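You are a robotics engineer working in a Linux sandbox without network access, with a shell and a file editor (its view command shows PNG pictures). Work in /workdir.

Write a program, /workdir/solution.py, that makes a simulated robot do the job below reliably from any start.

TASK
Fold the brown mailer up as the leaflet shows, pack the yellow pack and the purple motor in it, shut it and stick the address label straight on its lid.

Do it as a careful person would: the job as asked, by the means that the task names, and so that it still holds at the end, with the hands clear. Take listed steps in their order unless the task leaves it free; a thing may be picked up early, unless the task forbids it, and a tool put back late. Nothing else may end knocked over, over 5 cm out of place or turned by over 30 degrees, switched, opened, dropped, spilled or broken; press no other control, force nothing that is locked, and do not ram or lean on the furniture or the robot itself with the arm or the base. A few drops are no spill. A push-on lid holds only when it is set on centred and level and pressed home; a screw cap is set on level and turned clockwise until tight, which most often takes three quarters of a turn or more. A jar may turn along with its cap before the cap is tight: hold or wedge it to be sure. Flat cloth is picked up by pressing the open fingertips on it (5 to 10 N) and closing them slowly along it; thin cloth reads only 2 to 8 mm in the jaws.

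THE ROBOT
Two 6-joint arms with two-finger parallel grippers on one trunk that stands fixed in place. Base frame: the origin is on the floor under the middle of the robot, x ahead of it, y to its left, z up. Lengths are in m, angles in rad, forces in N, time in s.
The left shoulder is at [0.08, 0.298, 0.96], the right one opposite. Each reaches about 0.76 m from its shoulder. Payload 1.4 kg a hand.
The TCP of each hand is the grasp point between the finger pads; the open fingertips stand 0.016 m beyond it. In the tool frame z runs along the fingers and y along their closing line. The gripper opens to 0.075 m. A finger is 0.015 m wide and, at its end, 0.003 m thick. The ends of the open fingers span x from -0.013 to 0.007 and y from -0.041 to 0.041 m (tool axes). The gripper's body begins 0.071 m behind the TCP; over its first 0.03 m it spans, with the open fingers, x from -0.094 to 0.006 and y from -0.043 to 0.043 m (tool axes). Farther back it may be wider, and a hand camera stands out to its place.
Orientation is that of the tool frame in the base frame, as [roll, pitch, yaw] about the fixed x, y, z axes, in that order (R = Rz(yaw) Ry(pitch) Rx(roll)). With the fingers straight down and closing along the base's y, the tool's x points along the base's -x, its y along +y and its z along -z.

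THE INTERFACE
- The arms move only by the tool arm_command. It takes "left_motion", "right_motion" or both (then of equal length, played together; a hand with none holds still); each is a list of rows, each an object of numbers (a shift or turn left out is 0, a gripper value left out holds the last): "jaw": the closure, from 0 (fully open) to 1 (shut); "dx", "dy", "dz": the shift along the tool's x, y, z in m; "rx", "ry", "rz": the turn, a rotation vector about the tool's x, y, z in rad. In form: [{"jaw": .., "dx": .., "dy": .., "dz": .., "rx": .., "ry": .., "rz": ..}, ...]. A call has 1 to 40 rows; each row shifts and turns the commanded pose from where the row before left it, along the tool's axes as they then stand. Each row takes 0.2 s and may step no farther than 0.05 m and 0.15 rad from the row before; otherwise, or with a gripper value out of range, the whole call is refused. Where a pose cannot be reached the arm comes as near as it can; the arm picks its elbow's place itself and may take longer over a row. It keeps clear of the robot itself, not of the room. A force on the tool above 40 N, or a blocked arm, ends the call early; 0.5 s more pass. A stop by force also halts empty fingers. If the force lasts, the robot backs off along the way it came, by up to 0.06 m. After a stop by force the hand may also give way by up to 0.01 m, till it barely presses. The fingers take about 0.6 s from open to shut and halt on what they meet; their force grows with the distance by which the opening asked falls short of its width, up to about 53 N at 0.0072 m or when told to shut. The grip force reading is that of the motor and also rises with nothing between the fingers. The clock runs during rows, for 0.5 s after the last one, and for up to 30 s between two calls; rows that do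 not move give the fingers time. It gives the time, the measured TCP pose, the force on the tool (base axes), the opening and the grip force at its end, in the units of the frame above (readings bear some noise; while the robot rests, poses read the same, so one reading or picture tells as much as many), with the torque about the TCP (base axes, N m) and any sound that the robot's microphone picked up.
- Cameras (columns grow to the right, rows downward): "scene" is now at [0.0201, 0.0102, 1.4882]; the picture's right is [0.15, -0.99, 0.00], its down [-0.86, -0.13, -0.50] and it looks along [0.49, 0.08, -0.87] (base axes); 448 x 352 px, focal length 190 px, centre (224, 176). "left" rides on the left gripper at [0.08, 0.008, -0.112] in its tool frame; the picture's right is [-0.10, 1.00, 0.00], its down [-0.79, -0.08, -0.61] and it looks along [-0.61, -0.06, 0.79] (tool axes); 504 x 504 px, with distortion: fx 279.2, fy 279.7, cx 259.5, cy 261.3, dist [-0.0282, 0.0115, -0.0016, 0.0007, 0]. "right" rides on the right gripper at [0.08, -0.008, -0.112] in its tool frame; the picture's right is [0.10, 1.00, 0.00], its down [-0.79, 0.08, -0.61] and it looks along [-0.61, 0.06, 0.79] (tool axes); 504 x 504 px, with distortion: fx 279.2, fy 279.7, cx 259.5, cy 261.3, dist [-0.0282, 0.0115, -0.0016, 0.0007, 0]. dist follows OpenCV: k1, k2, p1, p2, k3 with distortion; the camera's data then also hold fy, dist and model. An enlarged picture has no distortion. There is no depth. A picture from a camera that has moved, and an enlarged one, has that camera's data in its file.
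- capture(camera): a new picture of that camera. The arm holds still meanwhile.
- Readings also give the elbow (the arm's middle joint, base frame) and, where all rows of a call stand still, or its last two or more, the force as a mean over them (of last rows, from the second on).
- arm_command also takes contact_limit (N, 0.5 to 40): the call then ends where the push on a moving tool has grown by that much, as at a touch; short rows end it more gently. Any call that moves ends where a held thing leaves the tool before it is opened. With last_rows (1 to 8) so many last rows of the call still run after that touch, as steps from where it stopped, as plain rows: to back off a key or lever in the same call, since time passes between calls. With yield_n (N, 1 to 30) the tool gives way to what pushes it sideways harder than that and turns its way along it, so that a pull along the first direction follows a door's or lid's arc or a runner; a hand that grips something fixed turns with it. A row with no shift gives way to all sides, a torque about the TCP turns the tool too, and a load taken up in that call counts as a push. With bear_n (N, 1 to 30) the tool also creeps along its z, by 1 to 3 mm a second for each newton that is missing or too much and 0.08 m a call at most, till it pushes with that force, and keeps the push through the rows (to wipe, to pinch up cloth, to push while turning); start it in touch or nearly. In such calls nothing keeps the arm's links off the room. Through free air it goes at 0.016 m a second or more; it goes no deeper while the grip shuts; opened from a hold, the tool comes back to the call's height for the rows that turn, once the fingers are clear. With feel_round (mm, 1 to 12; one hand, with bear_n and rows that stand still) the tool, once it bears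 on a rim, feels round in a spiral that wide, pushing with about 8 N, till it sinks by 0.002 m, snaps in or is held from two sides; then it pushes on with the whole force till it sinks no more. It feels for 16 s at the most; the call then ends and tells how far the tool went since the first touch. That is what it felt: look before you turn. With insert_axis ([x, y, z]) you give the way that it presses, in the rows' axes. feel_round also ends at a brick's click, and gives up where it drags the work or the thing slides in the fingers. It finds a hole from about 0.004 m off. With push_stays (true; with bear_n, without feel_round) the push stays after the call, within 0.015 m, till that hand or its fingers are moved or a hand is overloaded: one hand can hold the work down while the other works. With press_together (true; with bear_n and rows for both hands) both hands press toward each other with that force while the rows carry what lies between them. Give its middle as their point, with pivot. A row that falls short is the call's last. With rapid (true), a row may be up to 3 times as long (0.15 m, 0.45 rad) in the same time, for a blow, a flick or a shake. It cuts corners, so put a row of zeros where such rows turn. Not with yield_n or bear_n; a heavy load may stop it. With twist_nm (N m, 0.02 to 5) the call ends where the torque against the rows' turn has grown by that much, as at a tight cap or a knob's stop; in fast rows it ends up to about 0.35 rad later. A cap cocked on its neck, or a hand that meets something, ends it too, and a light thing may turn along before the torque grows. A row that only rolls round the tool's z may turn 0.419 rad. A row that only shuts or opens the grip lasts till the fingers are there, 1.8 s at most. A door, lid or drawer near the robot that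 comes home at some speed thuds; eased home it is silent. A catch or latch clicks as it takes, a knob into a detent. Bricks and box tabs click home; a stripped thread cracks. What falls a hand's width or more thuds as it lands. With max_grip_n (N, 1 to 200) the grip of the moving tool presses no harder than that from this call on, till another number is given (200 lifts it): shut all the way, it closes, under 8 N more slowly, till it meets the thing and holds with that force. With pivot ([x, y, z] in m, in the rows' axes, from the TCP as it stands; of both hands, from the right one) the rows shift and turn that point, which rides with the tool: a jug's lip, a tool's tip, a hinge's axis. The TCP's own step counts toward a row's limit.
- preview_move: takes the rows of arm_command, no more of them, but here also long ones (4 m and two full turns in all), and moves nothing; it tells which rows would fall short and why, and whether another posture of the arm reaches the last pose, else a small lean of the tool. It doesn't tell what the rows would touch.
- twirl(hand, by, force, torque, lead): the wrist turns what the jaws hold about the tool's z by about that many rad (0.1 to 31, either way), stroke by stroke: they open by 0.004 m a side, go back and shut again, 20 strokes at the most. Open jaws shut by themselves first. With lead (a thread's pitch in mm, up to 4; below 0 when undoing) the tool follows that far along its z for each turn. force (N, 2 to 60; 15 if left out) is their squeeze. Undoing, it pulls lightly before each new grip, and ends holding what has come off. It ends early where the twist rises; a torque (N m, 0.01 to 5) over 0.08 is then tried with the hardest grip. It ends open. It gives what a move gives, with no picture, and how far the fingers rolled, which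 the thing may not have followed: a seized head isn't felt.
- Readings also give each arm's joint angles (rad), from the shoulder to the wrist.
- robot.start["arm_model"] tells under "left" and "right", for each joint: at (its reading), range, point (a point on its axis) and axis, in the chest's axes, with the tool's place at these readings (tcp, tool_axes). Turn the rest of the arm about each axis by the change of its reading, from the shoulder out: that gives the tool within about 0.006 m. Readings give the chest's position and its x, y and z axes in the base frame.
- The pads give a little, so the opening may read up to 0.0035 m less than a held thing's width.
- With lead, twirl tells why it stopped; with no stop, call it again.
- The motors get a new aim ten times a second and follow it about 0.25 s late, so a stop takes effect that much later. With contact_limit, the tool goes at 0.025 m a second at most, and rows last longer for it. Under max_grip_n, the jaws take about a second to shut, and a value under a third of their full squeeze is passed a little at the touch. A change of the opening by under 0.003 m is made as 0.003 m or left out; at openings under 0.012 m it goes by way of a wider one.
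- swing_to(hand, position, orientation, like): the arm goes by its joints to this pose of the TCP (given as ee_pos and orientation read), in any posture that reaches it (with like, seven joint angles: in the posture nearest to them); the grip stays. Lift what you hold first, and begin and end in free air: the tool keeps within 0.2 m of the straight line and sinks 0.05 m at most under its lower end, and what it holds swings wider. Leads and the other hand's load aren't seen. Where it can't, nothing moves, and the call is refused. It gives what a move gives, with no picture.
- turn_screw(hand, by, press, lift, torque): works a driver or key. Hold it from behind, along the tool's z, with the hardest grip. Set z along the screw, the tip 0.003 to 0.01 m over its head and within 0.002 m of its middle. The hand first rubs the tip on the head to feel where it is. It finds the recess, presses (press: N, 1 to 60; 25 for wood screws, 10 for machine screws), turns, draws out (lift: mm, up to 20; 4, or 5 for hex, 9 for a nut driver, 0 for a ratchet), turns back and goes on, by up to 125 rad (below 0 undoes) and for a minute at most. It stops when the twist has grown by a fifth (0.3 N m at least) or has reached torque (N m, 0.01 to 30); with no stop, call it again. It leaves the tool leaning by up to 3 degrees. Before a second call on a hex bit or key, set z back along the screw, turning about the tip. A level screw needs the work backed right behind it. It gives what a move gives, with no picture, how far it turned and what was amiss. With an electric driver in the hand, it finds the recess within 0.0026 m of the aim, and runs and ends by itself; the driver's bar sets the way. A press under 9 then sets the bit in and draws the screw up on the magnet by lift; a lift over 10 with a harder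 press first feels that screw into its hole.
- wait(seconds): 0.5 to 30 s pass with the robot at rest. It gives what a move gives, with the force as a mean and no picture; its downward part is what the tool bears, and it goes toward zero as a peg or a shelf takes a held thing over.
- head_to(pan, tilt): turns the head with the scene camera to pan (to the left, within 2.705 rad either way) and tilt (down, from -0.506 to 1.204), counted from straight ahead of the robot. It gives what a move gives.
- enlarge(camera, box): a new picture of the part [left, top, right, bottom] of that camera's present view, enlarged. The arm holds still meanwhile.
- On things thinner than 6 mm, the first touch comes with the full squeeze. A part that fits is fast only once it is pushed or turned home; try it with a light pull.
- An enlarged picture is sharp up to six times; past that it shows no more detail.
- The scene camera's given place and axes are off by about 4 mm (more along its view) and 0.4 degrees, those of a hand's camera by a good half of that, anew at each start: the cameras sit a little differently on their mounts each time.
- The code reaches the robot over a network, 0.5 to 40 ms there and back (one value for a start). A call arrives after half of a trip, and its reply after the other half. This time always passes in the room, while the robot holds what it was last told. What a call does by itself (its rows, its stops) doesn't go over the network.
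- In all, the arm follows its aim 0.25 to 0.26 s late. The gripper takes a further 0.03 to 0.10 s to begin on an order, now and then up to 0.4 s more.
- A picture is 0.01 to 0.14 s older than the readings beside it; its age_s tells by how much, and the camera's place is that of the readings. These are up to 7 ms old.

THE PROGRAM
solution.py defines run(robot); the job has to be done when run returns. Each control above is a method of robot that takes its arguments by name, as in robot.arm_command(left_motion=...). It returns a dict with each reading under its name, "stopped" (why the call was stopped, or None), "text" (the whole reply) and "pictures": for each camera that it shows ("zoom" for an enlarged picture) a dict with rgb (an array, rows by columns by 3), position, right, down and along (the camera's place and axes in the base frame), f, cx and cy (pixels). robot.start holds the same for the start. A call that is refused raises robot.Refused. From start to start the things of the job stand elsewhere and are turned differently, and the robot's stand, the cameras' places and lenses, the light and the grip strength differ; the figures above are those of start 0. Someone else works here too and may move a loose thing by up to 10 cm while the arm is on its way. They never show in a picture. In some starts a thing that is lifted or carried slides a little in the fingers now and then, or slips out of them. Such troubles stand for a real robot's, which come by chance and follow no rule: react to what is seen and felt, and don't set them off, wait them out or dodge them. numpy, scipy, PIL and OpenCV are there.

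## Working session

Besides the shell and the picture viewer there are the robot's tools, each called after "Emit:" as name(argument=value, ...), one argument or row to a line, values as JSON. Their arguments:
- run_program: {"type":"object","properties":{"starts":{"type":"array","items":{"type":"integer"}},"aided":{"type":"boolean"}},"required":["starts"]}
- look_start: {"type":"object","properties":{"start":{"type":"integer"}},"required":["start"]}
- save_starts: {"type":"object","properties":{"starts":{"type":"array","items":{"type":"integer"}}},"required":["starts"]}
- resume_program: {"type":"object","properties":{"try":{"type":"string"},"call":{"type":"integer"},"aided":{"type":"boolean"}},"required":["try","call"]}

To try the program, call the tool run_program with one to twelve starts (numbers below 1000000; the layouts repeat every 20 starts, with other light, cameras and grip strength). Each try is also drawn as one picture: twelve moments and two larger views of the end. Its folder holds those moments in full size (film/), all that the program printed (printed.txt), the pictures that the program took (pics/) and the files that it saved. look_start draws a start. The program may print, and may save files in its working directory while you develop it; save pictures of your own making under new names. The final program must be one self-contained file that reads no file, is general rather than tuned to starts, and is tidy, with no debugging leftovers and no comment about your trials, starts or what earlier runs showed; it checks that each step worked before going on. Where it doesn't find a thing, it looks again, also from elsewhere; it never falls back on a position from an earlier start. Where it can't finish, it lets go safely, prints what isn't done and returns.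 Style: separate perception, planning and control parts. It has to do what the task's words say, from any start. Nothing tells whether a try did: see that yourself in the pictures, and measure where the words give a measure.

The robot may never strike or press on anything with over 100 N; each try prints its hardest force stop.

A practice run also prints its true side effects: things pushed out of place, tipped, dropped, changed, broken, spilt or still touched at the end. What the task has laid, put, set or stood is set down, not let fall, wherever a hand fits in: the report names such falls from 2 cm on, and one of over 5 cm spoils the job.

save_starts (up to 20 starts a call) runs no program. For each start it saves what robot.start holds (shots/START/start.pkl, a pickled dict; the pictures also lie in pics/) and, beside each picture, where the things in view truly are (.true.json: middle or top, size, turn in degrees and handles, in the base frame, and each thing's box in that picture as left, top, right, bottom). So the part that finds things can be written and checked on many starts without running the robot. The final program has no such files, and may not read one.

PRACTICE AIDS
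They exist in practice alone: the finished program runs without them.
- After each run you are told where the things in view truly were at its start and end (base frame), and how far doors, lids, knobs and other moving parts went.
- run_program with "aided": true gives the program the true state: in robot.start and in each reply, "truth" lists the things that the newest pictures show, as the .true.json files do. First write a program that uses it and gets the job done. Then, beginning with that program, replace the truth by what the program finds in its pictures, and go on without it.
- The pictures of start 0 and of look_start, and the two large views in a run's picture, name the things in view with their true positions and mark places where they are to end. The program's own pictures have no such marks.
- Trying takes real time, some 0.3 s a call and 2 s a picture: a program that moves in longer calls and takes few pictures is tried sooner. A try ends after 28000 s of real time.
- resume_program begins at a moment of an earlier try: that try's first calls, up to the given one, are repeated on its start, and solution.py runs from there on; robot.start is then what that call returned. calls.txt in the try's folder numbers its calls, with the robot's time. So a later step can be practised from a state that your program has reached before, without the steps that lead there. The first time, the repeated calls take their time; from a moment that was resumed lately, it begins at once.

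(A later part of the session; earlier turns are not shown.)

```bash
cd /workdir && cat src/a_geom.py src/b_arm.py src/c_box.py
```

```text
import re

import cv2
import numpy as np
from scipy.ndimage import map_coordinates
from scipy.optimize import least_squares
from scipy.spatial.transform import Rotation

HANDS = ("left", "right")
X, Y, Z = np.eye(3)
rad = np.radians


# ======================================================================================
# Geometry
# ======================================================================================
def other_than(hand):
    return HANDS[hand == "left"]


def unit(v):
    v = np.asarray(v, float)
    return v / np.linalg.norm(v)


def cross(a, b):
    return np.array([a[1] * b[2] - a[2] * b[1], a[2] * b[0] - a[0] * b[2], a[0] * b[1] - a[1] * b[0]])


def rot(turn):
    """Rotation matrix of a rotation vector, or of a stack of them."""
    turn = np.asarray(turn, float)
    return cv2.Rodrigues(turn)[0] if turn.ndim == 1 else Rotation.from_rotvec(turn).as_matrix()


def rotvec(R):
    w = 0.5 * np.array([R[2, 1] - R[1, 2], R[0, 2] - R[2, 0], R[1, 0] - R[0, 1]])
    s, c = np.sqrt(w @ w), 0.5 * (R[0, 0] + R[1, 1] + R[2, 2] - 1)
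    if c < -0.9:
        return Rotation.from_matrix(R).as_rotvec()
    return w if s < 1e-9 else w * np.arctan2(s, c) / s


def dot(a, b):
    return (a * b).sum(-1)


def vec(x, y, z):
    return np.stack(np.broadcast_arrays(x, y, z), -1).astype(float)


def turned(R, v):
    return (R @ np.asarray(v, float)[..., None])[..., 0]


def pose(p=(0, 0, 0), R=np.eye(3)):
    """A 4 x 4 pose, or a stack of them."""
    T = np.zeros(np.broadcast_shapes(np.shape(p)[:-1], np.shape(R)[:-2]) + (4, 4))
    T[..., :3, :3], T[..., :3, 3], T[..., 3, 3] = R, p, 1
    return T


def twist(x):
    """Pose of a shift followed by a rotation vector."""
    return pose(x[:3], rot(x[3:6]))


def inv(T):
    R = np.swapaxes(T[..., :3, :3], -1, -2)
    return pose(-turned(R, T[..., :3, 3]), R)


def apply(T, P):
    """Points carried by a pose; a stack of poses gives a stack of point sets."""
    P = np.asarray(P, float)
    if P.ndim == 1:
        return T[..., :3, :3] @ P + T[..., :3, 3]
    return P @ np.swapaxes(T[..., :3, :3], -1, -2) + T[..., None, :3, 3]


def turn_about(point, turn):
    R = rot(turn)
    return pose(point - turned(R, point), R)


def shifted(T, d):
    return pose(T[..., :3, 3] + d, T[..., :3, :3])


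def blend(A, B, s, point=(0, 0, 0)):
    """The pose a share s of the way from A to B, with the given tool point going straight."""
    R = A[:3, :3] @ rot(s * rotvec(A[:3, :3].T @ B[:3, :3]))
    return pose((1 - s) * apply(A, point) + s * apply(B, point) - R @ point, R)


def axes(z, x=None, y=None):
    """Tool axes with the fingers along z and the tool's x (or y) as near as can be to the given way."""
    z = unit(z)
    x = cross(y, z) if x is None else np.asarray(x, float)
    x = unit(x - z * (x @ z))
    return np.column_stack([x, cross(z, x), z])


def wrap(a):
    return (a + np.pi) % (2 * np.pi) - np.pi


def yaw_of(T):
    return np.arctan2(T[1, 0], T[0, 0])


def sin(degrees):
    return np.sin(rad(degrees))


def cos(degrees):
    return np.cos(rad(degrees))


def aim(heading, tilt, roll):
    """Tool axes, fingers down: the tool's x toward `roll`, then the tips swung toward `heading` (degrees)."""
    upright = np.stack([vec(cos(roll), sin(roll), 0), vec(sin(roll), -cos(roll), 0), vec(0, 0, -1 + 0 * roll)], -1)
    return rot(vec(sin(heading) * rad(tilt), -cos(heading) * rad(tilt), 0)) @ upright


DOWN = aim(0, 0, 180)


# ======================================================================================
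# Arm model
# ======================================================================================
JOINTS = [0, 1, 3, 4, 5, 6]
SHOULDER_OUT, UPPER_ARM, FOREARM, FOREARM_BEND, WRIST = 0.02, 0.264, 0.2522, 0.2402, 0.074
TCP_FROM_WRIST = np.array([0.044, 0, 0.1663])
LINK_MASS = np.array([0, 1.4, 1.0, 0.45, 0.4, 0.75])
JOINT_FLEX = rad([0, 0.05, 0.06, 0.4, 0.6, 0.3])      # rad per N m, beyond the encoders
JOINT_STIFFNESS = np.array([80.0, 80.0, 80.0, 10.0, 10.0, 10.0])


class Arm:
    """Kinematics of one arm: as its motors read it, and as it truly stands after calibration.

    All methods take one pose or set of joint angles, or a stack of them."""

    def __init__(self, start, hand):
        model = start["arm_model"][hand]
        self.hand, self.side = hand, 1.0 if hand == "left" else -1.0
        self.range = np.array(model["range"])[JOINTS]
        self.base = np.r_[model["point"][0][:2], model["point"][1][2]] + start["chest position"]
        self.set_errors(np.zeros(18))

    def set_errors(self, x):
        """x: six joint offsets, the twist of the arm's foot and that of its camera on the mount."""
        self.errors = np.array(x)
        foot = pose(self.base - 0.041 * Z)
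        self.offset, self.foot, self.mount = self.errors[:6], foot @ twist(x[6:12]) @ inv(foot), twist(x[12:18])

    def chain(self, q):
        """Tool pose, joint points and joint axes at these joint angles."""
        q, s = np.moveaxis(np.asarray(q, float), -1, 0)[..., None], self.side
        out = np.cos(q[0]) * X - s * np.sin(q[0]) * Y
        across = np.cross(Z, out)
        along = lambda pitch: np.sin(pitch) * out + np.cos(pitch) * Z
        shoulder = self.base + SHOULDER_OUT * out
        elbow = shoulder + UPPER_ARM * along(q[1])
        knuckle = elbow + FOREARM * along(q[1] + q[2] - FOREARM_BEND)
        ahead, below = along(q[1] + q[2] + q[3]), along(q[1] + q[2] + q[3] + np.pi / 2)
        wrist = knuckle + WRIST * ahead
        z = np.sin(q[4]) * ahead - s * np.cos(q[4]) * across
        x = np.cos(q[5]) * below - s * np.sin(q[5]) * np.cross(z, below)
        R = np.stack([x, np.cross(z, x), z], -1)
        points = np.stack([self.base + 0 * out, shoulder, elbow, knuckle, wrist, wrist], -2)
        spins = np.stack([0 * out - s * Z, across, across, across, -s * below, -s * z], -2)
        return pose(wrist + R @ TCP_FROM_WRIST, R), points, spins

    def solve(self, T):
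        """Joint angles of the bare chain for a pose; out of reach, the elbow's lies under its range."""
        s, x, z = self.side, T[..., :3, 0], T[..., :3, 2]
        wrist = T[..., :3, 3] - T[..., :3, :3] @ TCP_FROM_WRIST - self.base
        yaw = np.arctan2(wrist[..., 1], wrist[..., 0])
        out = np.cos(yaw)[..., None] * X + np.sin(yaw)[..., None] * Y
        pitch = np.arctan2(-z[..., 2], dot(z, out)) + np.pi / 2
        pitch = np.where(pitch < 0, pitch + 2 * np.pi, pitch)
        below = np.cos(pitch)[..., None] * out - np.sin(pitch)[..., None] * Z
        r, h = dot(wrist, out) - SHOULDER_OUT - WRIST * np.sin(pitch), wrist[..., 2] - WRIST * np.cos(pitch)
        c = (r * r + h * h - UPPER_ARM ** 2 - FOREARM ** 2) / (2 * UPPER_ARM * FOREARM)
        bend = np.arccos(np.clip(c, -1, 1))
        q1 = np.arctan2(r, h) - np.arctan2(FOREARM * np.sin(bend), UPPER_ARM + FOREARM * np.cos(bend))
        q2 = bend + FOREARM_BEND - np.maximum(c - 1, 0) * 10
        return np.stack([-s * yaw, q1, q2, pitch - q1 - q2, np.arccos(np.clip(-s * dot(z, np.cross(Z, out)), -1, 1)),
                         np.arctan2(-s * dot(x, np.cross(z, below)), dot(x, below))], -1)

    def sag(self, q):
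        """How far the links' weight bends each joint beyond its reading."""
        T, P, A = self.chain(q)
        com = np.concatenate([P[..., :1, :], (P[..., 1:5, :] + P[..., 2:, :]) / 2,
                              (T @ [-0.044, 0, -0.09, 1])[..., None, :3]], -2)
        beyond = np.triu(np.ones((6, 6))) * LINK_MASS
        lever = beyond @ com - beyond.sum(1)[:, None] * P
        return JOINT_FLEX * 9.81 * (A[..., 1] * lever[..., 0] - A[..., 0] * lever[..., 1])

    def true_pose(self, q):
        return self.foot @ self.chain(q + self.offset + self.sag(q))[0]

    def joints_for(self, T):
        """Motor readings at which the tool truly stands at T."""
        q = self.solve(inv(self.foot) @ T) - self.offset
        return q - self.sag(q - self.sag(q))

    def slack(self, q):
        """How far, in rad, these joint angles lie inside the range in which the arm works well."""
        low = np.maximum(self.range[:, 0], [-2, -0.15, 0.55, -2, 0.3, -3])
        high = np.minimum(self.range[:, 1], [2, 2, 2.8, 2, np.pi - 0.3, 3])
        return np.minimum(q - low, high - q).min(-1)

    def torques(self, q, force, point):
        """Joint torques with which the tool pushes with this force at a tool point."""
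        T, P, A = self.chain(q + self.offset)
        reach = (turned(T[..., :3, :3], point) + T[..., :3, 3])[..., None, :] - P
        return turned(np.cross(A, reach), force)

    def lead(self, q, force, point):
        """How far the motors' aim must lead for such a push."""
        return self.torques(q, force, point) * (1 / JOINT_STIFFNESS + JOINT_FLEX)


# ======================================================================================
# The mailer: its panels, in the frame of its base (x to the right, y to the lid, z up)
# ======================================================================================
CARD = 0.003
BACK_CREASE = np.array([0, 0.0515, 0])
HINGES = {"base": None, "front": ("base", (0, -0.0515, 0), -X), "back": ("base", (0, 0.0515, 0), X),
          "lid": ("back", (0, 0.1165, 0), X), "tuck": ("lid", (0, 0.216, 0), X)}


def both_halves(half):
    return np.array(half + [(-u, v) for u, v in half[::-1]])


OUTLINES = {"base": both_halves([(0.083, -0.0515), (0.083, 0.0515)]),
            "front": both_halves([(0.080, -0.1165), (0.080, -0.0515)]),
            "back": both_halves([(0.080, 0.0515), (0.080, 0.1165)]),
            "lid": both_halves([(0.0724, 0.1165), (0.0724, 0.216)]),
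            "tuck": both_halves([(0.068, 0.216), (0.067, 0.255), (0.062, 0.269), (0.050, 0.275)])}
EAR = np.array([(0.080, 0.0545), (0.1272, 0.0545), (0.1272, 0.099), (0.103, 0.1135), (0.080, 0.1135)])
for side, tag in ((-1, "L"), (1, "R")):
    for name, parent, crease, outline in (
            ("front_ear", "front", 0.080, EAR * (1, -1)), ("back_ear", "back", 0.080, EAR),
            ("outer", "base", 0.083, [(0.083, -0.053), (0.148, -0.053), (0.148, 0.053), (0.083, 0.053)]),
            ("top", "outer" + tag, 0.148, [(0.148, -0.049), (0.155, -0.049), (0.155, 0.049), (0.148, 0.049)]),
            ("inner", "top" + tag, 0.155, [(0.155, -0.049), (0.2182, -0.0455), (0.2182, 0.0455), (0.155, 0.049)]),
            ("wing", "lid", 0.0724, [(0.0724, 0.118), (0.095, 0.124), (0.115, 0.140), (0.128, 0.162), (0.128, 0.19),
                                     (0.0724, 0.209)])):
        HINGES[name + tag] = (parent, (side * crease, 0, 0), -side * Y)
        OUTLINES[name + tag] = np.array(outline) * (side, 1)


def panel_pose(name, angles):
    """Carries points of the flat blank to where they lie on this panel at these fold angles (degrees)."""
    if name == "base":
        return np.eye(4)
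    parent, point, axis = HINGES[name]
    return panel_pose(parent, angles) @ turn_about(np.array(point), axis * rad(angles.get(name, 0.0)))


def beyond(outline, P):
    """How far points lie outside a convex outline; inside it, less than zero."""
    edge = np.roll(outline, -1, 0) - outline
    normal = np.c_[edge[:, 1], -edge[:, 0]] / np.linalg.norm(edge, axis=1)[:, None]
    normal *= np.sign(dot(normal, outline - outline.mean(0)))[:, None]
    return (P[..., :2] @ normal.T - dot(normal, outline)).max(-1)


def spread_over(outline, gap=0.009):
    """Points along the rim of a panel and over its face."""
    rim = [np.linspace(a, b, int(np.linalg.norm(b - a) / gap) + 1, endpoint=False)
           for a, b in zip(outline, np.roll(outline, -1, 0))]
    grid = np.stack(np.meshgrid(*[np.arange(a, b, 1.6 * gap) for a, b in zip(outline.min(0), outline.max(0))]), -1)
    P = np.vstack(rim + [grid[beyond(outline, grid) < -0.006]])
    return np.c_[P, np.zeros(len(P))]


PANEL_POINTS = {name: spread_over(outline) for name, outline in OUTLINES.items()}
```

```bash
cd /workdir && cat src/d_clear.py src/e_plan.py
```

```text
# ======================================================================================
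# Planning: room for the arms
# ======================================================================================
TIP = np.array([0, 0, 0.016])
FULL_OPENING, FINGER_END, FINGER_LENGTH, FINGER_SPREAD, FINGER_WEDGE = 0.075, 0.003, 0.087, 0.8, 0.30
# Balls that cover the wrist and the forearm: how far along the link from the knuckle, how far off it, radius.
WRIST_BALLS = np.array([(0.076, -0.004, 0.032), (0.069, 0.077, 0.03), (0.04, 0.045, 0.028)])
FOREARM_BALLS = np.array([(-0.005, 0, 0.046), (0.04, 0.012, 0.037), (0.088, 0.028, 0.052), (0.14, 0.03, 0.046),
                          (0.19, 0.02, 0.048), (0.243, 0.019, 0.072)])
BALL_RADIUS = np.r_[WRIST_BALLS[:, 2], FOREARM_BALLS[:, 2]]
TRUNK_FRONT, TRUNK_TOP = 0.17, 0.865
PLENTY, WANTED_ROOM = 0.03, 0.02


def hand_room(P, opening, tips_may_touch=True):
    """Room between points (in the tool frame) and the hand."""
    P = P.astype(np.float32)
    x, y, s = P[..., 0], np.abs(P[..., 1]), 0.016 - P[..., 2]
    across = y - np.float32(opening / 2)
    finger = np.maximum(np.maximum(np.maximum(-s, s - FINGER_LENGTH), x - 0.007),
                        np.maximum((-0.01 - FINGER_SPREAD * s - x) * 0.73,
                                   np.maximum((across - FINGER_END - FINGER_WEDGE * s) * 0.96, -across)))
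    if tips_may_touch:
        finger += np.clip(0.014 - 0.3 * s, 0, 0.014) * (1 + np.maximum(finger, 0) / 0.004)
    body = np.maximum(np.maximum(np.abs(x + 0.044) - 0.05, y - 0.044), np.abs(s - 0.102) - 0.015)
    housing = np.maximum(np.hypot(x + 0.044, y) - 0.032, np.abs(s - 0.16) - 0.05)
    camera = np.sqrt((x - 0.082) ** 2 + y * y + (s - 0.132) ** 2) - 0.026
    stalk = np.maximum(np.hypot(y, s - 0.136) - 0.012, np.abs(x - 0.03) - 0.05)
    return np.minimum(np.minimum(finger, body), np.minimum(np.minimum(housing, camera), stalk))


def finger_corners(opening, s):
    """The outer corners of both fingers, s behind their ends."""
    return [(0.007 - k * (0.017 + FINGER_SPREAD * s), sign * (opening / 2 + FINGER_END + FINGER_WEDGE * s), 0.016 - s)
            for k in (0, 1) for sign in (-1, 1)]


def hand_points(opening):
    """Points on the surface of a hand, in the tool frame."""
    P = [p for s in (0, 0.02, 0.04, 0.06, 0.08) for p in finger_corners(opening, s)]
    P += [(x, y, z) for x in (-0.094, -0.044, 0.006) for y in (-0.044, 0, 0.044) for z in (-0.071, -0.101)]
    P += [(0.032 * cos(a) - 0.044, 0.032 * sin(a), z) for a in range(0, 360, 60) for z in (-0.13, -0.17)]
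    P += [(0.082 + 0.017 * a, 0.02 * b, -0.116 + 0.017 * c) for a in (-1, 1) for b in (-1, 1) for c in (-1, 1)]
    return np.array(P + [(0.02, 0, -0.12), (0.05, 0, -0.12)])


class Limb:
    """An arm and its hand at a stack of joint angles: where it truly is, or where the robot takes it to be."""

    def __init__(self, arm, q, opening, truly=True):
        self.q, self.opening = q, opening
        foot = arm.foot if truly else np.eye(4)
        T, P, A = arm.chain(q + arm.offset * truly)
        self.T = foot @ T
        elbow, knuckle, wrist, across = P[:, 2], P[:, 3], P[:, 4], A[:, 1]
        ahead, back = (wrist - knuckle) / WRIST, (elbow - knuckle) / FOREARM
        self.balls = apply(foot, knuckle[:, None] + np.hstack([
            WRIST_BALLS[:, :2] @ np.stack([ahead, np.cross(ahead, across)], 1),
            FOREARM_BALLS[:, :2] @ np.stack([back, np.cross(across, back)], 1)]))
        self.points = apply(self.T, hand_points(opening))

    def room_to_points(self, P, tips_may_touch=True):
        if not len(P):
            return np.full(len(self.q), PLENTY)
        balls = self.balls
        apart = dot(balls, balls)[..., None] - 2 * balls @ P.T + dot(P, P)
        return np.minimum(hand_room(apply(inv(self.T), P), self.opening, tips_may_touch).min(-1),
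                          (np.sqrt(np.abs(apart.min(-1))) - BALL_RADIUS).min(-1))

    def room_to_floor(self, z):
        tips = np.clip(0.02 - 0.4 * (TIP[2] - hand_points(self.opening)[:, 2]), 0, 1)
        return np.minimum((self.points[..., 2] + tips).min(-1), (self.balls[..., 2] - BALL_RADIUS).min(-1)) - z

    def room_to_trunk(self):
        away = lambda P: np.hypot(np.maximum(P[..., 0] - TRUNK_FRONT, 0), np.maximum(P[..., 2] - TRUNK_TOP, 0))
        return np.minimum(away(self.points).min(-1), (away(self.balls) - BALL_RADIUS)[:, :5].min(-1))

    def room_to_limb(self, other):
        apart = self.balls[:, :, None] - other.balls[:, None]
        room = [(np.sqrt(dot(apart, apart)) - BALL_RADIUS - BALL_RADIUS[:, None]).min((1, 2))]
        for a, b in ((self, other), (other, self)):
            into = inv(a.T)
            room += [hand_room(apply(into, b.points), a.opening, False).min(-1) + 0.004,
                     (hand_room(apply(into, b.balls), a.opening, False) - BALL_RADIUS).min(-1)]
        return np.min(room, 0) - 0.002

    def pierces(self, panel, outline):
        """Whether a finger goes through the panel that lies at this pose."""
        into = inv(panel) @ self.T
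        a, b = (apply(into, finger_corners(self.opening, s)) for s in (0.012, FINGER_LENGTH))
        share = a[..., 2] / (a[..., 2] - b[..., 2] + 1e-12)
        return ((share > 0) & (share < 1) & (beyond(outline, a + share[..., None] * (b - a)) < -0.002)).any(-1)


def block_points(T, size, gap=0.016):
    """Points on the sides and the top of a block whose middle is at pose T."""
    grid = np.stack(np.meshgrid(*[np.linspace(-0.5, 0.5, int(s / gap) + 2) for s in size]), -1).reshape(-1, 3)
    return apply(T, grid[(np.abs(grid[:, :2]).max(1) > 0.499) | (grid[:, 2] > 0.499)] * size)


class Scene:
    """What is known of the workplace: the mailer's pose and fold angles, and the blocks around it."""

    def __init__(self, box, angles, blocks, floor):
        self.box, self.blocks, self.floor = box, dict(blocks), floor
        self.angles = {**dict.fromkeys(HINGES, 0.0), **angles}

    def but(self, box=None, **angles):
        return Scene(self.box if box is None else box, {**self.angles, **angles}, self.blocks, self.floor)

    def laid_flat(self):
        """The scene once the base, if it stands tipped about its back crease, is pressed down."""
        level = pose(np.r_[apply(self.box, BACK_CREASE)[:2], self.floor], rot(Z * yaw_of(self.box)))
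        return self.but(level @ pose(-BACK_CREASE))

    def panel(self, name):
        return self.box @ panel_pose(name, self.angles)

    def gap(self):
        """Room between the mailer and the blocks."""
        P = np.vstack([apply(self.panel(name), P) for name, P in PANEL_POINTS.items()])
        return min(np.max(np.abs(apply(inv(T), P)) - size / 2, 1).min() for T, size in self.blocks.values())

    def room(self, limb, touched=(), tips_may_touch=True):
        """Room of a limb to all but the other arm; the fingers may lie against the touched things."""
        room = np.minimum(limb.room_to_floor(self.floor), limb.room_to_trunk())
        near, apart = [np.zeros((0, 3))], [np.zeros((0, 3))]
        for name, P in PANEL_POINTS.items():
            panel = self.panel(name)
            P = apply(panel, P)
            P = P[P[:, 2] > self.floor + 0.004]
            (near if name in touched else apart).append(P)
            if len(P) and name not in touched:
                room = np.where(limb.pierces(panel, OUTLINES[name]), np.minimum(room, -0.005), room)
        apart += [block_points(*block) for name, block in self.blocks.items() if name not in touched]
        room = np.minimum(room, limb.room_to_points(np.vstack(apart), tips_may_touch))
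        return np.minimum(room, limb.room_to_points(np.vstack(near)) + 0.012)


# ======================================================================================
# Planning: hand poses for a piece of work, and routes between them
# ======================================================================================
class Way:
    """A place for a point of the tool, the tool's axes, the jaws' opening and the push, in the base frame."""

    def __init__(self, T, opening=0.0, point=TIP, force=(0, 0, 0)):
        self.T, self.opening, self.point, self.force = T, opening, np.asarray(point, float), np.asarray(force, float)
        self.room = PLENTY

    def pushing(self, force):
        return Way(self.T, self.opening, self.point, force)

    def opened(self, opening):
        return Way(self.T, opening, self.point, self.force)

    def moved(self, shift):
        return Way(shifted(self.T, shift), self.opening, self.point)

    def backed(self, distance):
        return self.moved(-distance * self.T[..., :3, 2])


def way(frame, place, R, opening=0.0, point=TIP, force=(0, 0, 0)):
    """A Way that is given in another frame."""
    return Way(frame @ pose(np.asarray(place) - turned(R, point), R), opening, point, turned(frame[..., :3, :3], force))


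class Stage:
    """One moment of a piece of work: the scene then, the hands' ways and what their fingers touch.

    The hands come here in rows of `step`; with a pause (s) they rest here, and `check` tells whether all is well."""

    def __init__(self, scene, ways, touched, step=0.02, pause=None, check=None, grip=None, weighed=True):
        self.scene, self.ways, self.touched = scene, ways, touched
        self.step, self.pause, self.check, self.grip, self.weighed = step, pause, check, grip, weighed


class Script:
    """The stages of a piece of work for a working and a holding hand; what is not given anew stays as it is."""

    def __init__(self, hand, scene, touched=(), held=()):
        self.hand, self.scene, self.ways, self.stages = hand, scene, {}, []
        self.touched = {hand: touched, other_than(hand): held}

    def add(self, work=None, hold=None, scene=None, **manner):
        given = {self.hand: work, other_than(self.hand): hold}
        self.ways = {**self.ways, **{hand: w for hand, w in given.items() if w}}
        self.scene = scene or self.scene
        self.stages.append(Stage(self.scene, self.ways, self.touched, **manner))

    def via(self, *given, **manner):
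        """A stage that lies so near to others that its room need not be looked at."""
        self.add(*given, weighed=False, **manner)

    def or_else(self, **angles):
        """The last stage has to leave room at these angles, too."""
        self.stages.append(Stage(self.scene.but(**angles), self.ways, self.touched, step=None))


def leeway(arms, stages, cost, limit=np.inf):
    """For each candidate: the least room (m) that the arms have in these stages, and its cost with that of the
    tight places added. Candidates whose cost passes the limit are given up."""
    count, joints, stages = len(cost), {}, [stage for stage in stages if stage.weighed]
    least, cost = np.full(count, PLENTY), cost.copy()

    def weigh(which, room):
        least[which] = np.minimum(least[which], room)
        cost[which] += np.maximum(WANTED_ROOM - room, 0) ** 3 / WANTED_ROOM ** 2

    for stage in stages:
        for hand, w in stage.ways.items():
            if w not in joints:
                arm = arms[hand]
                q = np.broadcast_to(arm.solve(inv(arm.foot) @ w.T) - arm.offset, (count, 6))
                joints[w] = [q, q + arm.lead(q, w.force, w.point) if w.force.any() else q]
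                weigh(slice(None), np.minimum(w.room, 0.004 + 0.08 * np.min([arm.slack(q) for q in joints[w]], 0)))
    cost[np.argsort(cost)[300:]] += 1
    limit = min(limit, 1.0)
    for stage in stages:
        alive = np.flatnonzero(cost <= limit)
        if not len(alive):
            break
        limbs = {hand: [Limb(arms[hand], q[alive], w.opening, truly) for q, truly in zip(joints[w], (True, False))]
                 for hand, w in stage.ways.items()}
        for hand, (true, aimed) in limbs.items():
            weigh(alive, np.minimum(stage.scene.room(true, stage.touched[hand]), aimed.room_to_trunk()))
        if len(limbs) == 2:
            weigh(alive, np.min([a.room_to_limb(b) for a, b in zip(limbs["left"], limbs["right"])], 0))
    return least, np.where(cost <= limit, cost, cost + 1)


def choose(arms, script_of, ranges, dislike=None, seed=0, rounds=16, count=160, kept=16):
    """Breeds values in these ranges at which the script leaves the arms room: gives them, that room and the cost."""
    rng = np.random.default_rng(seed)
    low, high = np.array(list(ranges.values()), float).T
    values = rng.uniform(low, high, (1200, len(low)))
    best = np.zeros((0, len(low) + 2))
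    for turn in range(rounds):
        given = dict(zip(ranges, values.T))
        least, cost = leeway(arms, script_of(**given).stages, np.zeros(len(values)) + (dislike(**given) if dislike else 0),
                             best[-1, -1] if turn else np.inf)
        best = np.vstack([best, np.c_[values, least, cost]])
        best = best[np.argsort(best[:, -1])[:kept]]
        a, b, c = best[rng.integers(kept, size=(3, count)), :-2]
        step = rng.normal(size=a.shape) * (high - low) * 10 ** rng.uniform(-1.7, -0.5, (count, 1))
        values = a + (b - c) * rng.uniform(-0.4, 0.6, (count, 1)).clip(0) + step * (rng.uniform(size=a.shape) < 0.35)
        values = np.clip(values, low, high)
    return dict(zip(ranges, best[0])), best[0, -2], best[0, -1]


JOINT_REACH = np.array([0.45, 0.45, 0.4, 0.3, 0.22, 0.15])     # m of hand travel per rad, roughly


def joint_line(a, b, step=0.025):
    return np.linspace(a, b, int(np.linalg.norm((b - a) * JOINT_REACH) / step) + 2)


def route(arm, scene, start, goal, opening, other, load=None):
    """Joint angles that lead from start to goal clear of the scene and the other limb, or None."""
    def room(q):
        limb = Limb(arm, q, opening)
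        least = np.minimum(scene.room(limb, tips_may_touch=False), limb.room_to_limb(other))
        return np.minimum(least, limb.points[..., 2].min(-1) - scene.floor - (load or 0))

    ends = room(np.array([start, goal]))

    def free(q):
        wanted = 0.02
        for end, there in zip((start, goal), ends):
            wanted = np.minimum(wanted, there - 0.002 + 0.12 * np.linalg.norm((q - end) * JOINT_REACH, axis=1))
        return room(q) >= wanted

    def joined(a, b):
        return free(joint_line(a, b)).all()

    if joined(start, goal):
        return [goal]
    rng = np.random.default_rng(0)
    trees = [[[start]], [[goal]]]
    for spread in (0.08, 0.12, 0.16, 0.2, 0.25, 0.3):
        vias = start + rng.uniform(size=(400, 1)) * (goal - start) + rng.normal(size=(400, 6)) * spread / JOINT_REACH / 2
        vias = vias[arm.slack(vias) > 0.05]
        vias = vias[free(vias)]
        detour = sum(np.linalg.norm((vias - end) * JOINT_REACH, axis=1) for end in (start, goal))
        for via in vias[np.argsort(detour)][:25]:
            paths = []
            for tree in trees:
                nearest = sorted(tree[1:], key=lambda path: np.linalg.norm((path[-1] - via) * JOINT_REACH))[:2]
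                paths.append(next((path + [via] for path in tree[:1] + nearest if joined(path[-1], via)), None))
                tree += [paths[-1]] if paths[-1] else []
            if all(paths):
                return paths[0][1:] + paths[1][-2::-1]
    return None
```

```bash
cd /workdir && cat src/f_ctrl.py src/g_moves.py
```

```text
# ======================================================================================
# Control: moving the hands
# ======================================================================================
class Trouble(Exception):
    """A step did not go as planned."""


class Hands:
    """Turns ways into the robot's rows, allowing for the arms' errors and softness."""

    def __init__(self, robot, arms):
        self.robot, self.arms, self.reading = robot, arms, robot.start
        self.commanded, self.way, self.bias, self.sounds = {}, {}, {}, []
        for hand in HANDS:
            self.take_as_it_stands(hand, Way(self.pose(hand), self.opening(hand)))

    def call(self, control, **arguments):
        reply = getattr(self.robot, control)(**arguments)
        if "left_ee_pos" in reply:
            self.reading = reply
        return reply

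    def joints(self, hand):
        return np.array(self.reading[hand + "_joint angles"])[JOINTS]

    def opening(self, hand):
        return float(self.reading[hand + "_opening"])

    def pose(self, hand):
        arm, q, w = self.arms[hand], self.joints(hand), self.way.get(hand)
        return arm.true_pose(q - JOINT_FLEX * arm.torques(q, w.force, w.point) if w else q)

    def limb(self, hand):
        return Limb(self.arms[hand], self.joints(hand)[None], self.opening(hand))

    def miss(self, hand):
        """From where the tool's working point should be to where it is."""
        w = self.way[hand]
        return apply(self.pose(hand), w.point) - apply(w.T, w.point)

    def take_as_it_stands(self, hand, way):
        turn = Rotation.from_euler("xyz", self.reading[hand + "_orientation"]).as_matrix()
        self.commanded[hand] = pose(self.reading[hand + "_ee_pos"], turn)
        self.way[hand], self.bias[hand] = way, np.zeros(3)

    def _row(self, hand, q, opening):
        step = inv(self.commanded[hand]) @ self.arms[hand].chain(q)[0]
        step = np.r_[step[:3, 3], rotvec(step[:3, :3])]
        step *= min(1, 0.049 / (np.linalg.norm(step[:3]) + 1e-9), 0.148 / (np.linalg.norm(step[3:]) + 1e-9))
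        self.commanded[hand] = self.commanded[hand] @ twist(step)
        return dict(zip(("dx", "dy", "dz", "rx", "ry", "rz"), step.tolist()),
                    jaw=float(np.clip(1 - opening / FULL_OPENING, 0, 1)))

    def _play(self, aims, carrying=False, **options):
        """Plays each hand's aims, which are joint angles and an opening. Card that slides between the fingers makes
        the robot stop as for a lost load; unless something is carried, the rest is played on."""
        count, done = max(map(len, aims.values())), 0
        for _ in range(count // 40 + 5):
            reply = self.call("arm_command", **options, **{
                hand + "_motion": [self._row(hand, *own[min(k, len(own) - 1)]) for k in range(done, min(done + 40, count))]
                for hand, own in aims.items()})
            self.sounds += re.findall(r"click|thud", reply["text"])
            stop = reply["stopped"] or "out of reach" in reply["text"] and "a pose is out of reach"
            if stop:
                for hand in aims:
                    self.take_as_it_stands(hand, self.way[hand])
                if carrying or "left the tool" not in stop:
                    break
                done, count = done + max(int(re.search(r"row (\d+)", reply["text"])[1]) - 1, 0), count + 1
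            else:
                done += 40
                if done >= count:
                    return
        self.way.update({hand: Way(self.pose(hand), self.way[hand].opening) for hand in aims})
        raise Trouble(stop)

    def follow(self, legs, **options):
        """Takes the hands through legs, each a way for every hand that moves and the length of a row."""
        aims, last = {hand: [] for ways, _ in legs for hand in ways}, dict(self.way)
        for ways, step in legs:
            count = max(self._rows_needed(last[hand], w, step) for hand, w in ways.items())
            for hand in aims:
                arm, a, b = self.arms[hand], last[hand], ways.get(hand, last[hand])
                for share in np.arange(1, count + 1) / count:
                    q = arm.joints_for(shifted(blend(a.T, b.T, share, b.point), self.bias[hand]))
                    q = q + (1 - share) * arm.lead(q, a.force, a.point) + share * arm.lead(q, b.force, b.point)
                    if arm.slack(q) < -0.05:
                        raise Trouble(f"the {hand} hand cannot reach")
                    aims[hand].append((q, a.opening + share * (b.opening - a.opening)))
                last[hand] = b
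        self.way = last
        self._play(aims, **options)

    def go(self, hand, *ways, step=0.02, **options):
        self.follow([({hand: w}, step) for w in ways], **options)

    def wait(self, seconds):
        self.call("wait", seconds=seconds)

    @staticmethod
    def _rows_needed(a, b, step):
        return int(np.ceil(max(0.5, np.linalg.norm(apply(a.T, b.point) - apply(b.T, b.point)) / step,
                               np.linalg.norm(a.T[:3, 3] - b.T[:3, 3]) / 0.035, np.linalg.norm(a.force - b.force) / 3,
                               np.linalg.norm(rotvec(a.T[:3, :3].T @ b.T[:3, :3])) / 0.12,
                               abs(a.opening - b.opening) / 0.02) - 1e-6))

    def settle(self, hand, within=0.001):
        """In free air: aims past the way by what the joints' friction leaves."""
        for _ in range(3):
            miss = self.miss(hand)
            if np.linalg.norm(miss) < within or np.linalg.norm(self.bias[hand]) > 0.008:
                return
            self.bias[hand] = self.bias[hand] - np.clip(miss, -0.004, 0.004)
            self.go(hand, self.way[hand])

    def _joint_path(self, hand, goal, scene, other, load):
        """Joint angles, a row apart, that take a hand to a way through free air."""
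        arm = self.arms[hand]
        q, there = arm.solve(self.commanded[hand]), arm.joints_for(goal.T)
        vias = route(arm, scene, q, there, goal.opening, other, load) if arm.slack(there) > -0.04 else None
        if vias is None:
            return None
        path = []
        for via in vias:
            T = arm.chain(np.linspace(q, via, 100))[0]
            steps = inv(T[:-1]) @ T[1:]
            rows = np.r_[0, np.cumsum(np.maximum(np.linalg.norm(steps[:, :3, 3], axis=1) / 0.047,
                                                 Rotation.from_matrix(steps[:, :3, :3]).magnitude() / 0.143))]
            shares = np.interp(np.linspace(0, rows[-1], int(rows[-1]) + 2), rows, np.linspace(0, 1, 100))[1:]
            path += [q + share * (via - q) for share in shares]
            q = via
        return np.array(path + [there])

    def travel(self, goals, scene, load=None):
        """Takes hands to their ways through free air: together where they keep apart, else one by one."""
        for order in (list(goals), list(goals)[::-1]):
            limbs, paths = {hand: self.limb(hand) for hand in HANDS}, {}
            for hand in order:
                paths[hand] = self._joint_path(hand, goals[hand], scene, limbs[other_than(hand)], load)
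                if paths[hand] is None:
                    break
                limbs[hand] = Limb(self.arms[hand], paths[hand][-1:], goals[hand].opening)
            else:
                break
        else:
            raise Trouble("no free route for the " + " and ".join(goals) + " hand")
        delay = 0
        while len(order) == 2 and delay < len(paths[order[0]]):
            time = np.arange(max(len(paths[order[0]]), len(paths[order[1]]) + delay))
            a, b = (Limb(self.arms[hand], paths[hand][np.clip(time - late, 0, len(paths[hand]) - 1)], FULL_OPENING)
                    for hand, late in zip(order, (0, delay)))
            room = a.room_to_limb(b)
            if room.min() >= min(0.03, room[0] - 0.002, room[-1] - 0.002):
                break
            delay += 3
        aims = {hand: [(self.arms[hand].solve(self.commanded[hand]), self.way[hand].opening)] * late
                + [(q, goals[hand].opening) for q in paths[hand]] for hand, late in zip(order, (0, delay))}
        for hand in goals:
            self.way[hand], self.bias[hand] = goals[hand], np.zeros(3)
        self._play(aims, carrying=load is not None)


# ======================================================================================
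# Planning: the ways of the fingertips, in the frame of the mailer
# ======================================================================================
TIP_HALF_WIDTH = 0.007
SET_SHARE = 0.56           # of the angle at which a crease is held for some seconds, it keeps this share
SHUT_FINGERS = np.array([p for s in np.arange(0, 0.081, 0.005) for p in finger_corners(0, s)]) - TIP
LID_AND_WINGS = both_halves([(0.126, 0.11), (0.126, 0.28)])
FRONT_AND_EARS = both_halves([(0.127, -0.1165), (0.127, -0.05)])


def tip_reach(R, direction, opening=0.0):
    """How far the fingertips stand out from their middle in a direction."""
    return TIP_HALF_WIDTH * np.abs(dot(R[..., 0], direction)) + (opening / 2 + FINGER_END) * np.abs(dot(R[..., 1], direction))


def pad(R, opening, direction):
    """The end of the pad that faces in this direction."""
    return vec(0, -np.sign(dot(R[..., 1], direction)) * opening / 2, TIP[2])


def straddling(box, u, v, heading, tilt, opening=0.06):
    """Both fingertips set on the flat card, apart, so that it can neither slide nor turn."""
    R = aim(heading, tilt, heading + 180)
    return way(box, vec(u, v, CARD / 2 + tip_reach(R, Z)), R, opening)


def scooping(box, hinge, outward, length, angle, R, opening, squeeze=0.0, lift=0.0, depth=0.0):
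    """A pad against the free edge of a panel that has risen by this angle; it is carried by friction."""
    along, normal = cos(angle) * outward + sin(angle) * Z, cos(angle) * Z - sin(angle) * outward
    point = pad(R, opening, -outward) - vec(0, 0, depth)
    height = tip_reach(R, Z) - CARD / 2
    return way(box, hinge + length * along + height[..., None] * Z, R, opening, point, lift * normal - squeeze * along)


def sweeping(frame, outline, u, v, R, push=0.0, parts=()):
    """Shut fingers with the axes R (base frame) against the outer face of a panel that lies at this frame.

    Of the parts of the panel, they should touch the first and stay off the others."""
    R = frame[:3, :3].T @ R
    P = vec(u, v, 0)[..., None, :] + SHUT_FINGERS @ np.swapaxes(R, -1, -2)
    reach = [(P[..., 2] - np.maximum(beyond(part, P), 0)).max(-1) for part in (outline, *parts)]
    w = way(frame, vec(u, v, -reach[0] - CARD / 2), R, force=vec(0, 0, push))
    w.room = 0.009 + 1.5 * (reach[1] - np.max(reach[2:], 0)) if parts else PLENTY
    return w


def rectangle(u0, u1, v0, v1):
    return np.array([(u0, v0), (u1, v0), (u1, v1), (u0, v1)])


def with_one_finger(shut, opening, direction):
    """The way of shut fingers, made by the one of the open fingers that lies toward this direction."""
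    point = pad(shut.T[..., :3, :3], opening, -direction)
    return Way(shut.T @ pose(TIP - point), opening, point, shut.force)


def pinching(frame, place, heading, flip, opening=0.0):
    """The jaws round a panel that lies at this frame, the fingers pointing along `heading` in its plane."""
    z = vec(cos(heading), sin(heading), 0)
    y = (np.sign(flip) + 0 * heading)[..., None] * Z
    return way(frame, place, np.stack([np.cross(y, z), y, z], -1), opening)


def leaning(across, lean):
    """Tool axes with the jaws closing along u: the tips swung toward +u by `across`, and toward +v by `lean`."""
    return rot(vec(0, -rad(across), 0)) @ aim(90, lean, -90)


def between(first, last, share):
    return [a + share * (b - a) for a, b in zip(first, last)]
```

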